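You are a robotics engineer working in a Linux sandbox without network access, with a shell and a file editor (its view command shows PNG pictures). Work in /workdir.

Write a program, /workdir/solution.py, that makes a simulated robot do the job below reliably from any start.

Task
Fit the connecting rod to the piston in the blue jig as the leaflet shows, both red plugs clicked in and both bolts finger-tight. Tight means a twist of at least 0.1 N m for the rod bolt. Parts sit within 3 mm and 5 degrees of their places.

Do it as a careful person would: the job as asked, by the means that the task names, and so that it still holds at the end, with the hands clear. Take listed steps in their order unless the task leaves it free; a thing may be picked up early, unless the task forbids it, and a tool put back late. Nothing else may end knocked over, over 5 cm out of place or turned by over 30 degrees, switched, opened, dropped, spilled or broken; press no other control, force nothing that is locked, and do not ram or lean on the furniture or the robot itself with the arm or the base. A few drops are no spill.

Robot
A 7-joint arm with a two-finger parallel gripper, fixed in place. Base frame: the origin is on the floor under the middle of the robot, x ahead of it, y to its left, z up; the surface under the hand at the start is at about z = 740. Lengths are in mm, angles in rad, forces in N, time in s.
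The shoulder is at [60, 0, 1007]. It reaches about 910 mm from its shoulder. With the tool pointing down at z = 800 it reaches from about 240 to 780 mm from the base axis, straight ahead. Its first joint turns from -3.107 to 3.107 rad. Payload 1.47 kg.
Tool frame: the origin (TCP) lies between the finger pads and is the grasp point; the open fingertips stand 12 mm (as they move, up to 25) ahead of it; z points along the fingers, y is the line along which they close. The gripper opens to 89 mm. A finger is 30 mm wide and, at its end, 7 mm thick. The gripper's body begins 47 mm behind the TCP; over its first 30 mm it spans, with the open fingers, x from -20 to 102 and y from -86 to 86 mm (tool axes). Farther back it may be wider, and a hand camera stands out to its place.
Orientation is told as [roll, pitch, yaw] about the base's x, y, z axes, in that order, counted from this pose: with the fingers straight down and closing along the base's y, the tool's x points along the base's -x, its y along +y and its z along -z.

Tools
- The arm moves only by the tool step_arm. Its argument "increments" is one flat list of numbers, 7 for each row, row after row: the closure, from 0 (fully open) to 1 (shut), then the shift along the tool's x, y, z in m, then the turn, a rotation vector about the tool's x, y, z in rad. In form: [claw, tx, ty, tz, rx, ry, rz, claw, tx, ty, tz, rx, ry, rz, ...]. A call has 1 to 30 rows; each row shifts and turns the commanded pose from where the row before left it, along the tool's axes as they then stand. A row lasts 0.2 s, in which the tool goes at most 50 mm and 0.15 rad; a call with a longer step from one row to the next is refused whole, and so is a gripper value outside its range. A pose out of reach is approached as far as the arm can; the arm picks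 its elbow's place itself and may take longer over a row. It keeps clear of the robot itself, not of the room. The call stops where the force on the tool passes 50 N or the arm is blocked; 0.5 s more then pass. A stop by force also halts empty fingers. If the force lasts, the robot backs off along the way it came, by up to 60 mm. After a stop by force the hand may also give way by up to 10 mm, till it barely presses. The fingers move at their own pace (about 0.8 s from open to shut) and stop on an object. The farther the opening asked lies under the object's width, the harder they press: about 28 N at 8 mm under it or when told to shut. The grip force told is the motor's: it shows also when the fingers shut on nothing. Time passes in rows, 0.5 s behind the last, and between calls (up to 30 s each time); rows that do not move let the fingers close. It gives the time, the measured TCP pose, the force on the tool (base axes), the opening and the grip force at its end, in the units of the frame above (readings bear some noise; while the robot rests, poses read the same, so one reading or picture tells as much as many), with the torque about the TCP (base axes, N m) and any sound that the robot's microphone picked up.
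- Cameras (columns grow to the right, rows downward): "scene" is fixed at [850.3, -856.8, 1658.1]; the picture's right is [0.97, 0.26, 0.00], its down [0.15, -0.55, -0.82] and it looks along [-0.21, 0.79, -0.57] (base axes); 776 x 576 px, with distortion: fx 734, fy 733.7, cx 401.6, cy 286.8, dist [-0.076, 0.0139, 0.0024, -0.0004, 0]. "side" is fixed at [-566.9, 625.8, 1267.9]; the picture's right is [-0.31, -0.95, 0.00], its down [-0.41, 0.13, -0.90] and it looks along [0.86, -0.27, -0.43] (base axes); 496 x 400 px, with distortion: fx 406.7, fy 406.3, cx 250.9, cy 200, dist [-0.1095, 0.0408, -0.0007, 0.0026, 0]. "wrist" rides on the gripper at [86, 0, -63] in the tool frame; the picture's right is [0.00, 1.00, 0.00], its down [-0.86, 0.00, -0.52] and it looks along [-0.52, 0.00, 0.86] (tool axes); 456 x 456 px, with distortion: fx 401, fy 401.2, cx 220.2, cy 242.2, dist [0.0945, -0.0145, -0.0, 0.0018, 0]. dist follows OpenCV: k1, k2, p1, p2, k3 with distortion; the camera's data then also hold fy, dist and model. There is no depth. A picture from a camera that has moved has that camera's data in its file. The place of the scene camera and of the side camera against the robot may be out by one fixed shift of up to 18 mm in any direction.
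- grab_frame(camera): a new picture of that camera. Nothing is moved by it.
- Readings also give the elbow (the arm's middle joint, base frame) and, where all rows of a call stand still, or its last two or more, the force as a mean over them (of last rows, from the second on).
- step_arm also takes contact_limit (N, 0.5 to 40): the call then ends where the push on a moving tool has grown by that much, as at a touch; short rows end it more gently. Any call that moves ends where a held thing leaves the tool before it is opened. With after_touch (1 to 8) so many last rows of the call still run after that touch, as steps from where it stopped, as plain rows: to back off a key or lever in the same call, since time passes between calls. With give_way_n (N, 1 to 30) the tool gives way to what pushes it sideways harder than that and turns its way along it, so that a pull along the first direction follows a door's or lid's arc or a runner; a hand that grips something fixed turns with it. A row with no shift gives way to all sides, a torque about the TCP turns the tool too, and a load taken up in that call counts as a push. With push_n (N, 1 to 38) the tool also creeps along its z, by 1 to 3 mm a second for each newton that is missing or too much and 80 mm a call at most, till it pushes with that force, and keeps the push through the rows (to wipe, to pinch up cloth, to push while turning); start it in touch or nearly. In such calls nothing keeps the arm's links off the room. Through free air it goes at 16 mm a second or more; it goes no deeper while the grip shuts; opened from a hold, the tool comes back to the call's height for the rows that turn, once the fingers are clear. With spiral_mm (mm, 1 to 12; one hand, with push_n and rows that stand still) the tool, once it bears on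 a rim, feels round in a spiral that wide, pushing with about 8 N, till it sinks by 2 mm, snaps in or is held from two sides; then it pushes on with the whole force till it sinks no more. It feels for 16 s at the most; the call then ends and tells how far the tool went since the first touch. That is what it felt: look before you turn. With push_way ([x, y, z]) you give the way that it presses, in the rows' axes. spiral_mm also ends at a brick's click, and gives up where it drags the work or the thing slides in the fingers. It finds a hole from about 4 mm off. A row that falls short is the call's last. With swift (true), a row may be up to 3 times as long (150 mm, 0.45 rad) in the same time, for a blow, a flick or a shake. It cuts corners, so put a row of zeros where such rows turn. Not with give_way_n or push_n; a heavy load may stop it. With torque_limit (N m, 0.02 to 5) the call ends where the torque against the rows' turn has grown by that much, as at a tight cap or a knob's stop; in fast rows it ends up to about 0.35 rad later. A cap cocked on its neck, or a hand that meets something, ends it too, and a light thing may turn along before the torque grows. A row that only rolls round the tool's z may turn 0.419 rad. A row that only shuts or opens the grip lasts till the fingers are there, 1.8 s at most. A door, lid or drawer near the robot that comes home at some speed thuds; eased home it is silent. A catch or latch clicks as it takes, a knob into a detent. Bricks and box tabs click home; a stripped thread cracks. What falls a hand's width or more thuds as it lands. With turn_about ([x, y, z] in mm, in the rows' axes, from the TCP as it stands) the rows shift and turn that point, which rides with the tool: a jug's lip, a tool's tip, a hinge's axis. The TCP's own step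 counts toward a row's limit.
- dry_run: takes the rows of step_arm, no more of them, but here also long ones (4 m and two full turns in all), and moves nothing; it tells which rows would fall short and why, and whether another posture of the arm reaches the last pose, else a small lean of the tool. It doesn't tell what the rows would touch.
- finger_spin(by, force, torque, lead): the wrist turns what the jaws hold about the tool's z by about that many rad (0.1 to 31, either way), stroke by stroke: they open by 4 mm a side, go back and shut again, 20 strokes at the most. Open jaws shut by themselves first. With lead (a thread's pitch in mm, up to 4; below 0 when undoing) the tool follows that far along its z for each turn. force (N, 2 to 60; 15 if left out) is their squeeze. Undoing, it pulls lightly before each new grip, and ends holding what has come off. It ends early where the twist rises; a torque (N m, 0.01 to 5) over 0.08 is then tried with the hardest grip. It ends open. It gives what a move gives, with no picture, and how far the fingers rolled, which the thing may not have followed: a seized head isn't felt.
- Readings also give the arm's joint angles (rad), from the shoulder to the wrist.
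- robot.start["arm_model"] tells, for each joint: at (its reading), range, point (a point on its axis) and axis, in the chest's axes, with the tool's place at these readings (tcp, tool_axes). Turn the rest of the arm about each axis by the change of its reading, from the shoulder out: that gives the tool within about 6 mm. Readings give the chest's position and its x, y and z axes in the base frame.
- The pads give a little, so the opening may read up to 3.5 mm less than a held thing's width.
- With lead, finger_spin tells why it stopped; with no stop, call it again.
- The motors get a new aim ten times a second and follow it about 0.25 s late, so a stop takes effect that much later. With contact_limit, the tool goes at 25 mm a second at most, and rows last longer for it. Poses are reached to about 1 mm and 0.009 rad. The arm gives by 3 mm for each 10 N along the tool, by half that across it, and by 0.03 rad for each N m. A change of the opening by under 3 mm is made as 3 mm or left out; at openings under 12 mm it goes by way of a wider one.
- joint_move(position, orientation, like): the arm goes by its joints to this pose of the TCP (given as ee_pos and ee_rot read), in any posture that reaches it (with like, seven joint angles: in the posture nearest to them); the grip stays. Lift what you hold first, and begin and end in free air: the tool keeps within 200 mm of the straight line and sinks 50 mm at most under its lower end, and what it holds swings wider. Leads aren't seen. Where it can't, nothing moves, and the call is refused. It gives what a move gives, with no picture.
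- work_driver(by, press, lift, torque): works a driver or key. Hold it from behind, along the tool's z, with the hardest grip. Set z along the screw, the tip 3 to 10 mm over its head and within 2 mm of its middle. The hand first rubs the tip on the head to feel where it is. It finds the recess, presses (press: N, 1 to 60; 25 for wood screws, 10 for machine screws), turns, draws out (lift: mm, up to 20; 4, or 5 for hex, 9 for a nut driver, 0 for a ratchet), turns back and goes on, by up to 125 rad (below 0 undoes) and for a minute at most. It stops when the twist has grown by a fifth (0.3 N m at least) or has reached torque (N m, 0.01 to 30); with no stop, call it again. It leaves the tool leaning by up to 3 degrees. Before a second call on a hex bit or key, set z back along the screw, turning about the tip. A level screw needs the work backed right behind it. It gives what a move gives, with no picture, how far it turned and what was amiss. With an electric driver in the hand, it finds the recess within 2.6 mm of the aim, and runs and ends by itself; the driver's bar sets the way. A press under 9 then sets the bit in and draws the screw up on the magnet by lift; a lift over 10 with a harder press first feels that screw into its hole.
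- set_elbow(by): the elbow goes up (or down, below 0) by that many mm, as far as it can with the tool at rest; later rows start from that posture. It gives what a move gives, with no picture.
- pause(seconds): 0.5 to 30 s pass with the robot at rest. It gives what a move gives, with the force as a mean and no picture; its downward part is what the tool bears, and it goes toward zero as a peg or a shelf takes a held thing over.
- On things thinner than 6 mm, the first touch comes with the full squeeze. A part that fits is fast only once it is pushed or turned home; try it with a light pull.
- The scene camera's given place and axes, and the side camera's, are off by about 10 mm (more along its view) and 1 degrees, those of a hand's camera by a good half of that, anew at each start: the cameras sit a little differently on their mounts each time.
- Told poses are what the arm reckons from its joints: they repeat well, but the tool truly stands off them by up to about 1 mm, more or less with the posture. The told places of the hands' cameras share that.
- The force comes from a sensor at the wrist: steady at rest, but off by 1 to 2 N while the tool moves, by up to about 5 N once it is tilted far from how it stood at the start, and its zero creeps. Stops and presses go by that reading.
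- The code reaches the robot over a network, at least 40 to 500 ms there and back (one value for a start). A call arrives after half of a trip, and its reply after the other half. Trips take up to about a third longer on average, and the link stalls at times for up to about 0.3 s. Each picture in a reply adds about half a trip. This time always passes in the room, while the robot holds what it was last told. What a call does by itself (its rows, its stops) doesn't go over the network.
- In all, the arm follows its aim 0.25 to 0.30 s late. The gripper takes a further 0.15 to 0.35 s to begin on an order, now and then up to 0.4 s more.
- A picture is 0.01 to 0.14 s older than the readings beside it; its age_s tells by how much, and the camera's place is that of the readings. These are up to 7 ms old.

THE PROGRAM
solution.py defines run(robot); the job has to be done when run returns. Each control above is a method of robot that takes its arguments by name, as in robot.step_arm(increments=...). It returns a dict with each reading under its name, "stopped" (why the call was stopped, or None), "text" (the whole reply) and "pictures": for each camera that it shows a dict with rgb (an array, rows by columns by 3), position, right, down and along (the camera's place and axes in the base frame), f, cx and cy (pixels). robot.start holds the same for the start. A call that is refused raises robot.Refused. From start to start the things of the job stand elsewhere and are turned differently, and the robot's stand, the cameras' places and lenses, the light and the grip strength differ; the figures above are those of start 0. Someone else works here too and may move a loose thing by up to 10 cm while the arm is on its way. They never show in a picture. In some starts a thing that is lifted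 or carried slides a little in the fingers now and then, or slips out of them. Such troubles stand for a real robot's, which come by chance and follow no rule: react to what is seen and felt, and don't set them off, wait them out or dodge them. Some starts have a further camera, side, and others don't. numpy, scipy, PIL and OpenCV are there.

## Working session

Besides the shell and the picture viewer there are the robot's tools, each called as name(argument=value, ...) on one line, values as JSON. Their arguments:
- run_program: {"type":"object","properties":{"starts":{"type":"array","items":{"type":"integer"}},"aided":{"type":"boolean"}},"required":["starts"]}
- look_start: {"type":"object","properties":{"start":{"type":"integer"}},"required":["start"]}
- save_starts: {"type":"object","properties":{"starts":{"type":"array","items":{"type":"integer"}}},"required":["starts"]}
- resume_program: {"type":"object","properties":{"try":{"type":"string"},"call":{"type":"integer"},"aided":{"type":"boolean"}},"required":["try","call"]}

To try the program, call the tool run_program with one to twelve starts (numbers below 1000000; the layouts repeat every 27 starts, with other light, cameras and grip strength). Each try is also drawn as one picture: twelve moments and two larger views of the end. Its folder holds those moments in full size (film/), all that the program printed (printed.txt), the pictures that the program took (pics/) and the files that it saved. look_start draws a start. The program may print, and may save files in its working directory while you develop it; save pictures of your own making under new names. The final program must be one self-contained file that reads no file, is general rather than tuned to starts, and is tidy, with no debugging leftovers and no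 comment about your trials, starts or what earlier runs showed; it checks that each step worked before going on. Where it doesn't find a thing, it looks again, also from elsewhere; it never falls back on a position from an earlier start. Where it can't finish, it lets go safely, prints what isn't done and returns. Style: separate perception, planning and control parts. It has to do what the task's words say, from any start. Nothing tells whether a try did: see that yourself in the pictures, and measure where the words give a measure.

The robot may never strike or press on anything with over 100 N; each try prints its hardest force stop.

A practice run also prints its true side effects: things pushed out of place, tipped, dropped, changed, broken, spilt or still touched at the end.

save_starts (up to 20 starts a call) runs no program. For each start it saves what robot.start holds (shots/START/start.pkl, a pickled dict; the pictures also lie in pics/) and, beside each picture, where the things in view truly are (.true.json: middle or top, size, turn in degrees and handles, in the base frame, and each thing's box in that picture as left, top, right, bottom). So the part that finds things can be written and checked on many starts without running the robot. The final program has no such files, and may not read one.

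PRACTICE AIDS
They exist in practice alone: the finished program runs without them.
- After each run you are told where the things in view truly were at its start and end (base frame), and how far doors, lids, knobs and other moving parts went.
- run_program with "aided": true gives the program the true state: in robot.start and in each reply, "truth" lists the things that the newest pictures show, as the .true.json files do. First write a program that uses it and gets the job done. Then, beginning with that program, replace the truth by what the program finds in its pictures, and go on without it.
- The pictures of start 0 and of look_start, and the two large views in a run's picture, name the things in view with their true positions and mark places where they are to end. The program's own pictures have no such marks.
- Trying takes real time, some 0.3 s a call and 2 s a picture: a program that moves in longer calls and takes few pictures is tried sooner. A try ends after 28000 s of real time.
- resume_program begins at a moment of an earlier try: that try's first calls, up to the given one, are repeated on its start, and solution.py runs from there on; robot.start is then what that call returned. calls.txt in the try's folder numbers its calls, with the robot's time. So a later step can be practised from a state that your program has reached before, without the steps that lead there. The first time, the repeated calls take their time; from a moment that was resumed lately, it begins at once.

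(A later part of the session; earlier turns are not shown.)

```bash
cd /workdir; ls; wc -l src/*.py
```

```text
D4.npy
devlib.py
e1.py
e10.py
e11.py
e12.py
e13.py
e14.py
e15.py
e16.py
e2.py
e3.py
e4.py
e5.py
e6.py
e7.py
e8.py
e9.py
fitdims.py
harness.py
jig1.pkl
jig4.pkl
lib.py
lib0.py
log.txt
m1.py
m10.py
m2.py
m3.py
m4.py
m5.py
m6.py
m7.py
m8.py
m9.py
meas.py
mk.sh
mont.py
old
pics
runs
shots
show.py
solution.py
src
start0
t0.py
t1.py
t2.py
t3.py
t4.py
t5.py
t6.py
t7.py
t8.py
t9.py
t_kin.py
truthlib.py
v
  116 src/a_geom.py
  163 src/b_mesh.py
  206 src/c_models.py
  153 src/d1_view.py
   83 src/d2_fit.py
   90 src/p1_kin.py
  121 src/p2_room.py
   72 src/p3_route.py
  193 src/p4_grasp.py
   27 src/p5_seats.py
   20 src/p6_look.py
   95 src/q1_arm.py
 1339 total
```

```bash
cd /workdir; cat src/a_geom.py src/b_mesh.py src/c_models.py
```

```text
"""Fits the connecting rod to the piston in the blue jig, step by step as the leaflet shows.

Lengths are in mm, angles in rad, poses are 4 x 4 matrices in the base frame.
The jig frame has its origin on the bench under the piston, x to the right along the
gudgeon pin, y towards the wall and z up.
"""
import functools
import itertools
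import math

import cv2
import numpy as np
from scipy import ndimage
from scipy.sparse import csgraph
from scipy.spatial.transform import Rotation

# ======================================================================================
# Geometry
# ======================================================================================

X, Y, Z = np.eye(3)
TOOL_DOWN = np.diag([-1.0, 1.0, -1.0])
rad = np.radians


def unit(v):
    v = np.asarray(v, float)
    return v / np.maximum(np.linalg.norm(v, axis=-1, keepdims=True), 1e-12)


def turn(rotvec):
    return Rotation.from_rotvec(rotvec).as_matrix()


def rotvec(R):
    return Rotation.from_matrix(R).as_rotvec()


def pose(p=(0, 0, 0), R=None):
    T = np.eye(4)
    T[:3, 3] = p
    if R is not None:
        T[:3, :3] = R
    return T


def spin(axis, angle):
    return pose(R=turn(np.asarray(axis) * angle))


def shifted(T, d):
    """T moved by d, given in the frame that T is given in."""
    return pose(T[:3, 3] + d, T[:3, :3])


def inv(T):
    return pose(-T[:3, :3].T @ T[:3, 3], T[:3, :3].T)


def apply(T, points):
    return np.asarray(points, float) @ T[:3, :3].T + T[:3, 3]


def twist(v):
    """The small motion with shift v[:3] and turn v[3:]."""
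    return pose(v[:3], turn(v[3:]))


def frame_from(z, y):
    """Rotation whose z axis is z and whose y axis is as near to y as may be."""
    z = unit(z)
    y = unit(y - z * np.dot(y, z))
    return np.column_stack([np.cross(y, z), y, z])


def heading(v):
    return math.atan2(v[1], v[0])


def level(angle):
    return np.array([math.cos(angle), math.sin(angle), 0.0])


def angle_between(a, b):
    return math.acos(float(np.clip(np.dot(unit(a), unit(b)), -1, 1)))


def gap(A, B):
    """Distance and angle between two poses."""
    return np.linalg.norm(A[:3, 3] - B[:3, 3]), np.linalg.norm(rotvec(A[:3, :3].T @ B[:3, :3]))


def between(A, B, s):
    return pose(A[:3, 3] + s * (B[:3, 3] - A[:3, 3]),
                A[:3, :3] @ turn(s * rotvec(A[:3, :3].T @ B[:3, :3])))


def in_box(points, low, high):
    inside = (points > low) & (points < high)
    return inside[..., 0] & inside[..., 1] & inside[..., 2]


def grid(*axes):
    return np.array(list(itertools.product(*axes)), float)


def thinned(points, cell):
    """One of the points from each cube of that size."""
    return points[np.unique(np.floor(points / cell), axis=0, return_index=True)[1]]


Z_TO_X = spin(Y, np.pi / 2)
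HALF_TURN = spin(Z, np.pi)
UPSIDE_DOWN = spin(X, np.pi)


class Solid:
    """A closed body: its triangles, and a function for the signed distance from its skin."""

    def __init__(self, triangles, distance):
        self.triangles, self.distance = np.asarray(triangles, float), distance
        self.low, self.high = self.triangles.min((0, 1)), self.triangles.max((0, 1))

    def at(self, T):
        back = inv(T)
        return Solid(apply(T, self.triangles), lambda points: self.distance(apply(back, points)))


def from_excess(excess):
    """Signed distance of points that lie outside by excess along each axis."""
    return np.linalg.norm(np.maximum(excess, 0), axis=-1) + np.minimum(excess.max(-1), 0)


def outline_distance(outline, cell=0.25, border=20):
    """Function for the signed distance from a closed plane outline."""
    outline = np.array(outline, float)
    cell = max(cell, np.ptp(outline, axis=0).max() / 500)
    low, high = outline.min(0) - border, outline.max(0) + border
    inside = np.zeros(np.ceil((high - low) / cell).astype(int)[::-1] + 1, np.uint8)
    cv2.fillPoly(inside, [np.round((outline - low) / cell * 16).astype(np.int32)], 1, shift=4)
    outer, inner = (cv2.distanceTransform(m, cv2.DIST_L2, cv2.DIST_MASK_PRECISE) for m in (1 - inside, inside))
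    field = (outer - np.maximum(inner - 1, 0)) * cell

    def distance(points):
        near = np.clip(points, low, high)
        column, row = np.round((near - low) / cell).astype(int).T
        return field[row, column] + np.linalg.norm(points - near, axis=-1)
    return distance


def extruded(outline, x0, x1):
    """Triangles of the body between x0 and x1 whose (y, z) outline runs anticlockwise."""
    def left_of(a, b, c):
        return (b[0] - a[0]) * (c[1] - a[1]) - (b[1] - a[1]) * (c[0] - a[0])

    ring = [tuple(p) for p in outline]
    faces = []
    for a, b in zip(ring, ring[1:] + ring[:1]):
        faces += [[(x0, *a), (x0, *b), (x1, *b)], [(x0, *a), (x1, *b), (x1, *a)]]
    while len(ring) > 2:
        for i in range(len(ring)):
            ear = a, b, c = ring[i - 2], ring[i - 1], ring[i]
            if left_of(a, b, c) > 1e-9 and not any(
                    min(left_of(a, b, p), left_of(b, c, p), left_of(c, a, p)) > -1e-9
                    for p in ring if p not in ear):
                break
        faces += [[(x1, *a), (x1, *b), (x1, *c)], [(x0, *c), (x0, *b), (x0, *a)]]
        del ring[i - 1]
    return faces


def prism(outline, x0, x1):
    flat = outline_distance(outline)
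    return Solid(extruded(outline, x0, x1), lambda p: from_excess(
        np.column_stack([flat(p[:, 1:]), np.abs(p[:, 0] - (x0 + x1) / 2) - (x1 - x0) / 2])))


def block(xs, ys, zs):
    low, high = np.sort([xs, ys, zs]).T
    outline = [(low[1], low[2]), (high[1], low[2]), (high[1], high[2]), (low[1], high[2])]
    return Solid(extruded(outline, low[0], high[0]),
                 lambda p: from_excess(np.abs(p - (low + high) / 2) - (high - low) / 2))


def lathe(profile, facets=24):
    """Solid turned about z whose (radius, z) profile runs anticlockwise."""
    angles = np.arange(facets + 1) % facets * 2 * np.pi / facets
    rings = [np.column_stack([r * np.cos(angles), r * np.sin(angles), z + 0 * angles]) for r, z in profile]
    faces = []
    for i, (low, high) in enumerate(zip(rings, rings[1:])):
        if profile[i][0] > 0:
            faces.append(np.stack([low[:-1], low[1:], high[1:]], 1))
        if profile[i + 1][0] > 0:
            faces.append(np.stack([low[:-1], high[1:], high[:-1]], 1))
    flat = outline_distance([(r or -5, z) for r, z in profile])
    return Solid(np.concatenate(faces), lambda p: flat(np.column_stack([np.hypot(p[:, 0], p[:, 1]), p[:, 2]])))


def tube(inner, outer, z0, z1, facets=24, chamfer=0.0):
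    wall = [(outer - chamfer, z0), (outer, z0 + chamfer), (outer, z1 - chamfer), (outer - chamfer, z1)]
    return lathe([(inner, z0), *(wall if chamfer else wall[1:3]), (inner, z1), (inner, z0)], facets)


def arc(radius, start, end, steps=12, centre=(0, 0)):
    angles = np.linspace(start, end, steps + 1)
    return [(centre[0] + radius * math.cos(a), centre[1] + radius * math.sin(a)) for a in angles]


def hole_mark(centre, radius, T=np.eye(4)):
    """The rim of a hole in a face that looks along z, as edges of a Mesh."""
    rim = apply(T, [(*p, centre[2]) for p in arc(radius, 0, 2 * np.pi, 20, centre)])
    normals = np.tile(T[:3, 2], (len(rim) - 1, 1))
    return np.stack([rim[:-1], rim[1:], normals, normals], 1)


class Mesh:
    """The solids of a thing, and points along the edges that may show in a picture."""

    def __init__(self, solids, marks=(), spacing=2.0):
        self.solids = solids
        self.triangles = np.concatenate([s.triangles for s in solids])
        self.normals = self._normals(self.triangles)
        edges = np.concatenate([self._edges(s.triangles) for s in solids] + list(marks))
        a, b, first, second = edges.transpose(1, 0, 2)
        length = np.linalg.norm(b - a, axis=1)
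        counts = np.maximum(1, np.round(length / spacing)).astype(int)
        which = np.repeat(np.arange(len(edges)), counts)
        share = np.concatenate([(np.arange(n) + 0.5) / n for n in counts])
        self.points = a[which] + share[:, None] * (b - a)[which]
        self.tangents = unit(b - a)[which]
        self.lengths = (length / counts)[which]
        self.sides = np.stack([first, second])[:, which]
        bend = np.sum(first * second, axis=1)
        self.sharp = ((bend < math.cos(rad(28))) | (bend > 0.99999))[which]
        self.corners = np.unique(self.triangles.reshape(-1, 3).round(3), axis=0)
        self.low, self.high = self.corners.min(0), self.corners.max(0)
        self.middle = (self.low + self.high) / 2
        self.radius = np.linalg.norm(self.corners - self.middle, axis=1).max()

    @staticmethod
    def _normals(t):
        return unit(np.cross(t[:, 1] - t[:, 0], t[:, 2] - t[:, 0]))

    @classmethod
    def _edges(cls, triangles):
        """Rows of: both ends of an edge and the normals of its two faces."""
        seen, edges = {}, []
        for corners, normal in zip(triangles, cls._normals(triangles)):
            keys = [tuple(c) for c in corners.round(4) + 0.0]
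            for i, j in ((0, 1), (1, 2), (2, 0)):
                other = seen.get((keys[j], keys[i]))
                seen[keys[i], keys[j]] = normal
                if other is not None and np.dot(other, normal) < 0.9999:
                    edges.append([corners[i], corners[j], normal, other])
        return np.array(edges)

    def distance(self, points, reach):
        """Signed distances of the points from the thing; those over reach are told as reach."""
        flat = points.reshape(-1, 3)
        found = np.full(len(flat), float(reach))
        near = np.flatnonzero(in_box(flat, self.low - reach, self.high + reach))
        for solid in self.solids if len(near) else ():
            index = near[in_box(flat[near], solid.low - reach, solid.high + reach)]
            if len(index):
                found[index] = np.minimum(found[index], solid.distance(flat[index]))
        return found.reshape(points.shape[:-1])


class Body:
    """A mesh at a pose."""

    def __init__(self, mesh, T):
        self.mesh, self.T = mesh, T

    @property
    def middle(self):
        return apply(self.T, self.mesh.middle)


# ======================================================================================
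# The things of the job
# ======================================================================================

SPLIT_HEIGHT = 196.1      # of the rod's split face, when the rod hangs in the jig
STAND_HEIGHT = 168.0      # of the same face in the orange stand
PIN_HEIGHT = 60.8
PISTON_FLAT = 39.5
BOLT_SPAN = 36.5
CAP_BOSS = 23.7
BOARD_TOP = 8.0
WALL = 164.0
BENCH = np.array([[-880, -172], [620, 158]])


def hanger(split):
    """The two pockets that carry the rod's ears, and the bar that joins them."""
    ledge, chamfer, top = split - 25.4, split - 18.9, split - 15.0
    pocket = [block((-18, 18), (30.2, 51.8), (split - 37.3, ledge)),
              prism([(46, ledge), (51.8, ledge), (51.8, top), (49, top), (46, chamfer)], -18, 18)]
    cheek = [(12.55, ledge), (18, ledge), (18, top), (15.5, top), (12.55, chamfer)]
    pocket += [prism(cheek, 32.2, 45.8).at(spin(Z, np.pi / 2)), prism(cheek, -45.8, -32.2).at(spin(Z, -np.pi / 2))]
    return [block((-25.9, -18), (-51.8, 51.8), (split - 49.2, split - 34.3)),
            *pocket, *(solid.at(HALF_TURN) for solid in pocket)]


def cradle(T):
    """The posts on which a plug lies, its stem along x."""
    posts = [block((-19, -13), (-3, 3), (8, 19))]
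    for side in (1, -1):
        posts += [block((1.2, 5.8), (14 * side, 17.5 * side), (8, 24.6)),
                  block((17.2, 22.9), (7.6 * side, 11.3 * side), (8, 26))]
    return [post.at(T) for post in posts]


def half_bearing(boss, inner=26.65, outer=33.7):
    """The arch that is both the cap and, upside down, the rod's big end."""
    rise = math.asin(boss / outer)
    return prism([(inner, 0), (45.5, 0), (45.5, boss), *arc(outer, rise, np.pi - rise, 10),
                  (-45.5, boss), (-45.5, 0), *arc(inner, np.pi, 0, 16)[:-1]], -12, 12)


def piston():
    flat = math.acos(PISTON_FLAT / 42.6)
    side = arc(42.6, flat - np.pi / 2, np.pi / 2 - flat, 12)
    waist = prism(side + [(-y, -z) for y, z in side], 42, 80).at(spin(Y, -np.pi / 2))
    solids = [lathe([(0, 11.5), (42.6, 11.5), (42.6, 42), (0, 42)], 32), tube(39.3, 42.6, 80, 88.2, 32)]
    holes = [hole_mark((0, 0, PISTON_FLAT), 13.8, pose((0, 0, PIN_HEIGHT)) @ spin(Y, turned))
             for turned in (np.pi / 2, -np.pi / 2)]
    return Mesh(solids + [waist], holes)


JIG = Mesh([block((-69.4, 69.4), (-84.6, 84.6), (0, 11.5)), block((-25, 17.2), (52.6, 79.4), (11.5, 169.3)),
            tube(43, 50.1, 11.5, 27, 32), *hanger(SPLIT_HEIGHT)],
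           [hole_mark((x, y, 13.7), 4.5) for x, y in grid((-58, 58), (-73, 73))], 3)
PISTON = piston()
STAND = Mesh([block((-44.5, 44.5), (-59.5, 79.7), (0, 10)), block((-25.5, 17.7), (53.1, 67.4), (10, 141)),
              *hanger(STAND_HEIGHT)], spacing=3)
WIDE_BOARD = Mesh([block((-85, 85), (-120, 120), (0, BOARD_TOP)), block((-70, 70), (85.5, 115.5), (8, 38)),
                   *(lathe([(0, 8), (3.6, 8), (3.6, 15), (0, 15)], 12).at(pose((x, 40, 0))) for x in (-35, 35)),
                   *(block((x - 2.9, x + 2.9), (y - 1.8, y + 1.8), (8, 19)) for x, y in grid((-10, 30), (-69, -101))),
                   *cradle(pose((0, -20, 0)))], [hole_mark((x, 100, 38), 4.5) for x in (-35, 35)], 3)
NARROW_BOARD = Mesh([block((-45, 45), (-120, 120), (0, BOARD_TOP)),
                     *(block((-half, half), (y - 1.85, y + 1.85), (8, top))
                       for half, y, top in ((16, 97.6, 15), (16, 53.6, 15), (10, 4.5, 16.4), (10, -43.8, 16.4))),
                     *cradle(pose((0, -90, 0)) @ HALF_TURN)], spacing=3)
LEAFLET = Mesh([prism([(-96, 3), (-90, 0), (45, 262), (39, 265)], -210, 210), block((-170, 170), (-88, 96), (0, 3)),
                prism([(-88, 3), (90, 3), (-8, 160)], -110, 110)], spacing=6)
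ROOM = Mesh([block(BENCH[:, 0], BENCH[:, 1], (-60, 0)), block((-1500, 1500), (WALL, 400), (-60, 1200)),
             block((-1500, 1500), (130, 400), (425, 1200))], spacing=500)
PEDESTAL = Mesh([block((-160, 220), (-200, 240), (600, 740)), block((-260, 20), (60, 300), (1520, 1720)),
                 lathe([(0, 740), (40, 740), (40, 1600), (0, 1600)]).at(pose((-120, 190, 0)))], spacing=500)
TRUNK = Mesh([lathe([(0, 740), (75, 740), (115, 940), (115, 1080), (0, 1080)]).at(pose((60, 0, 0)))], spacing=500)


class Grip:
    """A family of ways to hold a part, all with the jaws closing along the same line.

    The pads should cover `need` of the contact points; `toward` is the tool's way at no tilt.
    Slides and depths tell how far beside and past the anchor the fingertips may stand.
    """

    def __init__(self, width, across, toward, anchor, contacts, need, tilts, slides, depths,
                 cost=0.0, centring=0.01):
        self.width, self.across, self.toward, self.anchor = width, across, toward, np.array(anchor, float)
        self.contacts, self.need, self.cost, self.centring = contacts, need, cost, centring
        self.tilts, self.slides, self.depths = rad(np.array(tilts, float)), slides, depths


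class Kind:
    """A kind of loose part: its shape, the turns that leave it alike, its rests and its grips."""

    def __init__(self, name, mesh, colour, rests, grips, lathed=False, reversible=False):
        self.name, self.mesh, self.colour, self.grips, self.lathed = name, mesh, colour, grips, lathed
        self.rests = [shifted(T, -Z * apply(T, mesh.corners)[:, 2].min()) for T in rests]
        turns = [spin(Z, a) for a in np.arange(24) * np.pi / 12] if lathed else [np.eye(4), HALF_TURN]
        self.alike = np.array(turns + [T @ UPSIDE_DOWN for T in turns if reversible])
        self.skin = thinned(mesh.points, 5)

    def misfit(self, T, goal):
        """How far, in mm and rad, the part at T is from the goal."""
        D = inv(goal) @ T
        angles = [angle_between(D[:3, 2], S[:3, 2]) if self.lathed else gap(D, S)[1] for S in self.alike]
        return np.linalg.norm(apply(D, self.mesh.middle) - self.mesh.middle), min(angles)


def on_axis(z0, z1):
    return grid([0], [0], np.arange(z0, z1 + 0.1))


def on_face(mesh, x, limit=46):
    points = grid([x], np.arange(-limit, limit + 1), np.arange(-35, 36))
    return points[mesh.distance(points, 1) < -0.2] * [0, 1, 1]


def span(start, stop, step):
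    return np.arange(start, stop + step / 2, step)


def make_rod():
    shank = [(-9.3, -120), (9.3, -120), (13.8, -42), (20, -28), (-20, -28), (-13.8, -42)]
    mesh = Mesh([half_bearing(25.4).at(UPSIDE_DOWN), prism(shank, -7.7, 7.7),
                 tube(13.9, 18.2, -12, 12, 32).at(pose((0, 0, PIN_HEIGHT - SPLIT_HEIGHT)) @ Z_TO_X)],
                [hole_mark((0, y, 0), 6.2) for y in (-BOLT_SPAN, BOLT_SPAN)])
    grips = [Grip(24, X, -Z, (0, 0, -30), on_face(mesh, 11), 160, span(-40, 40, 10), span(-12, 12, 4),
                  span(0, 9, 1.5), centring=0.15)]
    return Kind("rod", mesh, "steel", [Z_TO_X], grips)


def make_pin():
    grips = [Grip(27, Y, -X, (0, 0, 0), on_axis(-30, 30), 16, span(-50, 50, 10), span(0, 30, 5), span(4, 28, 4))]
    return Kind("pin", Mesh([tube(7.2, 13.5, -32, 32, 32, 1.5)]), "steel", [Z_TO_X, np.eye(4)], grips, True, True)


def make_plug():
    profile = [(0, -20), (7, -20), (7.75, -19.2), (7.75, -2.6), (16.4, -2.6), (16.4, 0), (13.05, 0), (13.05, 6),
               (12.3, 6.8), (7.08, 6.8), (7.08, 23.5), (5.4, 26), (0, 26)]
    grips = [Grip(15.5, Y, -X, (0, 0, -11), on_axis(-19, -4), 13, span(-90, 10, 10), span(-16, 16, 2), span(3, 15, 3))]
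    rests = [spin(Y, rad(69)), spin(Y, rad(116)), np.eye(4)]
    return Kind("plug", Mesh([lathe(profile, 32)], spacing=1.5), "red", rests, grips, True)


def make_sleeve():
    mesh = Mesh([tube(4, 5.7, -8, 8, 24, 0.8)], spacing=1.5)
    grips = [Grip(11.4, Y, -Z, (0, 0, 4), on_axis(-7, 7), 5, span(-90, 90, 15), span(-12, 12, 6), span(1.5, 10.5, 1.5))]
    return Kind("sleeve", mesh, "steel", [np.eye(4), Z_TO_X], grips, True, True)


def make_shell():
    mesh = Mesh([prism(arc(26.4, 0, np.pi, 16) + arc(24.4, np.pi, 0, 16), -11.85, 11.85)])
    bow = np.array([(0, *p) for p in arc(25.4, 0, np.pi, 80)])
    tilts = [*span(-45, 45, 15), *span(135, 225, 15)]
    grips = [Grip(23.7, X, -Z, (0, 0, 25.4), bow, 14, tilts, span(-18, 18, 6), span(-1, 6, 1)),
             Grip(52.8, Y, -Z, (0, 0, 2), grid(span(-11, 11, 1), [0], [2]), 14, span(-135, 135, 45), span(-8, 8, 4),
                  span(2, 14, 4), 1.0)]
    return Kind("shell", mesh, "copper", [np.eye(4), UPSIDE_DOWN, Z_TO_X], grips)


def make_core():
    profile = [(0, -15.8), (28, -15.8), (28, -13.6), (24.3, -13.6), (24.3, 13.6), (28, 13.6), (28, 15.8), (0, 15.8)]
    disc = np.array([(*p, 0) for p in grid(span(-27, 27, 3), span(-27, 27, 3)) if np.hypot(*p) < 27])
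    grips = [Grip(31.6, Z, -X, (0, 0, 0), disc, 70, [0], [0], span(-12, 8, 4)),
             Grip(56, Y, -Z, (0, 0, 0), grid([0], [0], (-14.7, 14.7)), 2, span(-60, 60, 15), span(-12, 12, 4),
                  span(0, 16, 4), 1.0)]
    return Kind("core", Mesh([lathe(profile, 32)]), "yellow", [Z_TO_X, np.eye(4)], grips, True, True)


def make_cap():
    mesh = Mesh([half_bearing(CAP_BOSS)], [hole_mark((0, y, CAP_BOSS), 4.2) for y in (-BOLT_SPAN, BOLT_SPAN)])
    grips = [Grip(24, X, -Z, (0, 0, 30), on_face(mesh, 11, 30), 70, span(-50, 50, 10), span(-12, 12, 3),
                  span(0, 9, 1.5))]
    return Kind("cap", mesh, "steel", [np.eye(4), Z_TO_X], grips)


def make_bolt():
    shank = [(0, -37.7), (2.9, -37.7), (3.67, -36.9), (3.67, 0), (8.3, 0), (8.3, 1.3), (0, 1.3)]
    mesh = Mesh([lathe(shank, 20), lathe([(0, 1.3), (7, 1.3), (7, 11), (0, 11)], 16)], spacing=1.5)
    grips = [Grip(13.6, Y, -Z, (0, 0, 6), on_axis(2, 10), 6, span(-90, 90, 15), span(-15, 15, 1.5), span(1.5, 7.5, 2)),
             Grip(7.3, Y, -X, (0, 0, -17), on_axis(-36, -2), 20, span(-45, 45, 15), span(-6, 6, 3), span(3, 12, 1.5))]
    return Kind("bolt", mesh, "steel", [spin(Y, rad(83)), UPSIDE_DOWN], grips, True)


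ROD, PIN, PLUG, SLEEVE = make_rod(), make_pin(), make_plug(), make_sleeve()
SHELL, CORE, CAP, BOLT = make_shell(), make_core(), make_cap(), make_bolt()


class Part(Body):
    """A loose part at a pose."""

    def __init__(self, kind, T):
        super().__init__(kind.mesh, T)
        self.kind = kind


def fingertip(opening):
    """How far the fingertips stand ahead of the TCP."""
    return math.sqrt(55 ** 2 - (opening / 2 - 9) ** 2) - 30


FINGER = Mesh([prism([(0, -50), (22, -50), (12.5, -43), (12.5, -18), (7.2, -17), (7.2, 0), (0, 0)], -15.4, 15.4)])


def fingers(tool, opening):
    return [Body(FINGER, tool @ side @ pose((0, opening / 2, fingertip(opening)))) for side in (np.eye(4), HALF_TURN)]
```

```bash
cd /workdir; cat src/d1_view.py src/d2_fit.py
```

```text
# ======================================================================================
# Perception
# ======================================================================================

class View:
    """One picture, with its lens and the place of its camera."""

    def __init__(self, picture, tool=None, opening=None):
        self.rgb = picture["rgb"]
        self.focal = np.array([picture["f"], picture.get("fy", picture["f"])])
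        self.centre = np.array([picture["cx"], picture["cy"]])
        self.dist = np.array(picture.get("dist", np.zeros(5)), float)
        self.size = np.array(self.rgb.shape[1::-1])
        axes = np.array([picture["right"], picture["down"], picture["along"]]).T
        self.told = pose(picture["position"], Rotation.from_matrix(axes).as_matrix())
        self.T = self.told
        self.tool, self.opening = tool, opening
        self.fingers = [] if tool is None else fingers(tool, opening)
        self._gradients = None

    @property
    def position(self):
        return self.T[:3, 3]

    @property
    def gradients(self):
        if self._gradients is None:
            smooth = cv2.GaussianBlur(self.rgb.astype(np.float32), (0, 0), 0.7)
            self._gradients = [cv2.Scharr(smooth, -1, *d, scale=1 / 32) for d in ((1, 0), (0, 1))]
        return self._gradients

    def pixels(self, local):
        """Pixels of points that are given in the camera's frame."""
        flat = np.clip(local[..., :2] / np.maximum(local[..., 2:], 1.0), -1.3, 1.3)
        x, y = flat[..., 0], flat[..., 1]
        k1, k2, p1, p2 = self.dist[:4]
        rr = x * x + y * y
        gain = 1 + rr * (k1 + rr * k2)
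        bent = np.stack([x * gain + 2 * p1 * x * y + p2 * (rr + 2 * x * x),
                         y * gain + 2 * p2 * x * y + p1 * (rr + 2 * y * y)], -1)
        return bent * self.focal + self.centre

    def project(self, points):
        return self.pixels(apply(inv(self.T), points))

    def within(self, uv, border=2):
        return np.all((uv >= border) & (uv <= self.size - 1 - border), axis=-1)

    def rays(self, uv):
        uv = np.asarray(uv, float)
        flat = cv2.undistortPoints(((uv - self.centre) / self.focal).reshape(-1, 1, 2), np.eye(3), self.dist)
        return np.insert(flat.reshape(uv.shape), 2, 1, axis=-1) @ self.T[:3, :3].T

    def on_level(self, uv, z):
        rays = self.rays(uv)
        return self.position + rays * (z - self.position[2]) / np.minimum(rays[..., 2:], -1e-3)

    def silhouette(self, bodies):
        mask = np.zeros(self.rgb.shape[:2], np.uint8)
        for body in bodies:
            local = apply(inv(self.T) @ body.T, body.mesh.triangles)
            local = local[(local[..., 2] > 5).all(1) & (np.linalg.det(local) < 0)]
            for corners in np.round(self.pixels(local) * 8).astype(np.int32):
                cv2.fillConvexPoly(mask, corners, 1, shift=3)
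        return mask > 0

    def hidden(self, points, bodies, slack=0.8):
        """Which of the points lie behind one of the bodies."""
        rays = points - self.position
        hidden = np.zeros(len(points), bool)
        ranges = np.linalg.norm(rays, axis=1)
        for body in bodies:
            middle = apply(body.T, body.mesh.middle) - self.position
            nearest = np.clip(rays @ middle / ranges ** 2, 0, 1)[:, None] * rays
            near = np.flatnonzero(~hidden & (np.linalg.norm(nearest - middle, axis=1) < body.mesh.radius))
            if not len(near):
                continue
            eye = apply(inv(body.T), self.position)
            corners = body.mesh.triangles - eye
            corners = corners[np.sum(corners[:, 0] * body.mesh.normals, axis=1) < 0]
            walls = np.cross(np.roll(corners, -1, axis=1), corners)
            volume = np.sum(walls[:, 0] * corners[:, 2], axis=1).astype(np.float32)
            local = (rays[near] @ body.T[:3, :3]).astype(np.float32)
            a, b, c = (local @ walls[:, i].T.astype(np.float32) for i in range(3))
            reach = (1 - slack / ranges[near, None]).astype(np.float32)
            hidden[near] = ((a > 0) & (b > 0) & (c > 0) & (volume < (a + b + c) * reach)).any(1)
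        return hidden


def sample(image, uv):
    """Values of the image at the pixels uv, which have two leading axes."""
    return cv2.remap(image, uv.astype(np.float32), None, cv2.INTER_LINEAR, borderMode=cv2.BORDER_REPLICATE)


class Outline:
    """The edge points of a body that a view shows, and the picture's edges near each."""

    def __init__(self, view, body, others=()):
        mesh = body.mesh
        eye = apply(inv(body.T), view.position)
        faces = np.sum(mesh.sides * (eye - mesh.points), axis=2) > 0
        index = np.flatnonzero((faces[0] != faces[1]) | (mesh.sharp & faces[0]))
        to_camera = inv(view.T) @ body.T
        index = index[view.within(view.pixels(apply(to_camera, mesh.points[index])), 3)]
        index = index[~view.hidden(apply(body.T, mesh.points[index]), [*others, body])]
        self.view, self.index = view, index
        self.contour = (faces[0] != faces[1])[index]
        self.points = apply(body.T, mesh.points[index])
        local = apply(to_camera, mesh.points[index])
        self.uv = view.pixels(local)
        slopes = np.stack([view.pixels(local + 0.01 * d) - self.uv for d in view.T[:3, :3]], 2) / 0.01
        along = np.einsum("nij,nj->ni", slopes, mesh.tangents[index] @ body.T[:3, :3].T)
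        self.weights = np.minimum(np.linalg.norm(along, axis=1) * mesh.lengths[index], 12) / 4
        self.normals = unit(along[:, ::-1] * [1, -1])
        self.pull = np.einsum("ni,nij->nj", self.normals, slopes)

    def search(self, reach, keep=4):
        """Offsets along the normals and strengths (0 to 1) of the best edges within reach."""
        if not len(self.uv):
            return np.zeros((0, keep)), np.zeros((0, keep))
        steps = np.arange(-math.ceil(reach) - 1, math.ceil(reach) + 2)
        uv = self.uv[:, None] + steps[:, None] * self.normals[:, None]
        gx, gy = (sample(g, uv) for g in self.view.gradients)
        nx, ny = self.normals.T[:, :, None, None]
        across = np.linalg.norm(gx * nx + gy * ny, axis=2)
        along = np.linalg.norm(gx * ny - gy * nx, axis=2)[:, 1:-1]
        before, peak, after = across[:, :-2], across[:, 1:-1], across[:, 2:]
        offsets = steps[1:-1] + 0.5 * (after - before) / np.maximum(2 * peak - before - after, 1e-3)
        clear = np.maximum(peak - 1.5 * along - 1.0, 0) * ((peak > before) & (peak >= after))
        best = np.argsort(-clear, axis=1)[:, :keep]
        clear = np.take_along_axis(clear, best, 1)
        return np.where(clear > 0, np.take_along_axis(offsets, best, 1), 99.0), clear / (clear + 6)

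    def jacobian(self, pivot):
        """Pixels along the normals for each shift of the body and each turn about pivot."""
        return np.column_stack([self.pull, np.cross(self.points - pivot, self.pull)])


def settle(J, offsets, strengths, weights, stiffness, bias, reach):
    """The step that lays most edge points on edges, matched softly and ever more strictly.

    stiffness and bias give the prior: the cost of a step s is s' stiffness s / 2 + bias' s.
    """
    step = np.zeros(J.shape[1])
    for sigma in np.geomspace(max(reach / 2, 0.8), 0.6, 9):
        misses = offsets - (J @ step)[:, None]
        odds = strengths * np.exp(-0.5 * (misses / sigma) ** 2)
        odds *= (weights / (odds.sum(1) + 0.25))[:, None] / sigma ** 2
        information = J.T @ (J * odds.sum(1)[:, None])
        step = np.linalg.solve(information + stiffness, J.T @ (odds * offsets).sum(1) - bias)
    return step, information


def outlines_of(body, views, others):
    return [Outline(view, body, [*others, *view.fingers]) for view in views]


def drift(T, origin, pivot):
    """The shift of pivot, a point of the body, and the turn that lead from origin to T."""
    return np.concatenate([apply(T, pivot) - apply(origin, pivot), rotvec(T[:3, :3] @ origin[:3, :3].T)])


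def stepped(T, step, pivot):
    R = turn(step[3:]) @ T[:3, :3]
    return pose(apply(T, pivot) + step[:3] - R @ pivot, R)


def fitted(body, views, others, spreads, reaches, axes=np.eye(3), expected=None):
    """The pose in which the body's edges lie best on those of the views.

    spreads tell how far it may be from the expected pose, along and about the given axes.
    """
    mesh, T = body.mesh, body.T
    expected = T if expected is None else expected
    both = np.kron(np.eye(2), axes)
    stiffness = both @ np.diag(1 / np.square(spreads)) @ both.T
    for reach in reaches:
        outlines = outlines_of(Body(mesh, T), views, others)
        rows = [(o.jacobian(apply(T, mesh.middle)), *o.search(reach), o.weights) for o in outlines]
        step, _ = settle(*map(np.concatenate, zip(*rows)), stiffness,
                         stiffness @ drift(T, expected, mesh.middle), reach)
        T = stepped(T, step, mesh.middle)
    return T


def evidence(body, views, others, tolerance=1.2):
    """The share of the body's edges that the views bear out, and the length of those that they should show."""
    borne, length = 0.0, 0.0
    for outline in outlines_of(body, views, others):
        offsets, strengths = outline.search(tolerance + 0.5)
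        if len(offsets):
            borne += outline.weights @ (strengths * np.exp(-0.5 * (offsets / tolerance) ** 2)).max(1)
            length += outline.weights.sum()
    return borne / max(length, 1.0), length


def calibrated(mount, jig, views, reaches):
    """The correction to the wrist camera's place and the jig's pose that best explain the views."""
    stiffness = np.diag(1 / np.square([30, 30, 3, 0.002, 0.002, 0.2, 6, 6, 12, 0.012, 0.012, 0.012]))
    expected = jig
    for reach in reaches:
        rows = []
        for view in views:
            view.T = view.told @ mount
            outline = Outline(view, Body(JIG, jig), [Body(PISTON, jig), *view.fingers])
            of_camera = outline.jacobian(view.position) @ np.kron(np.eye(2), view.T[:3, :3])
            rows.append((np.column_stack([outline.jacobian(jig[:3, 3]), -of_camera]),
                         *outline.search(reach), outline.weights))
        so_far = np.concatenate([drift(jig, expected, np.zeros(3)), drift(mount, np.eye(4), np.zeros(3))])
        step, _ = settle(*map(np.concatenate, zip(*rows)), stiffness, stiffness @ so_far, reach)
        jig, mount = stepped(jig, step[:6], np.zeros(3)), mount @ twist(step[6:])
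    for view in views:
        view.T = view.told @ mount
    return mount, jig


def upright(part):
    """The part's pose, turned about its own axis, if it has one, till its x points up or ahead."""
    if not part.kind.lathed:
        return part.T
    axis = part.T[:3, 2]
    return pose(part.T[:3, 3], frame_from(axis, np.cross(axis, Z) if abs(axis[2]) < 0.9 else Y))


def settled(part, bench):
    """The part's pose set exactly on the bench or on a board, if it nearly lies so."""
    kind, T = part.kind, upright(part)
    for up in [(rest @ S)[2, :3] for rest in kind.rests for S in kind.alike]:
        if angle_between(up, T[2, :3]) < rad(4):
            rested = stepped(T, np.concatenate([np.zeros(3), np.cross(T[:3, :3] @ up, Z)]), kind.mesh.middle)
            above = apply(rested, kind.mesh.corners)[:, 2].min() - bench - np.array([0, BOARD_TOP])
            if np.abs(above).min() < 2:
                return shifted(rested, -Z * min(above, key=abs))
    return T
```

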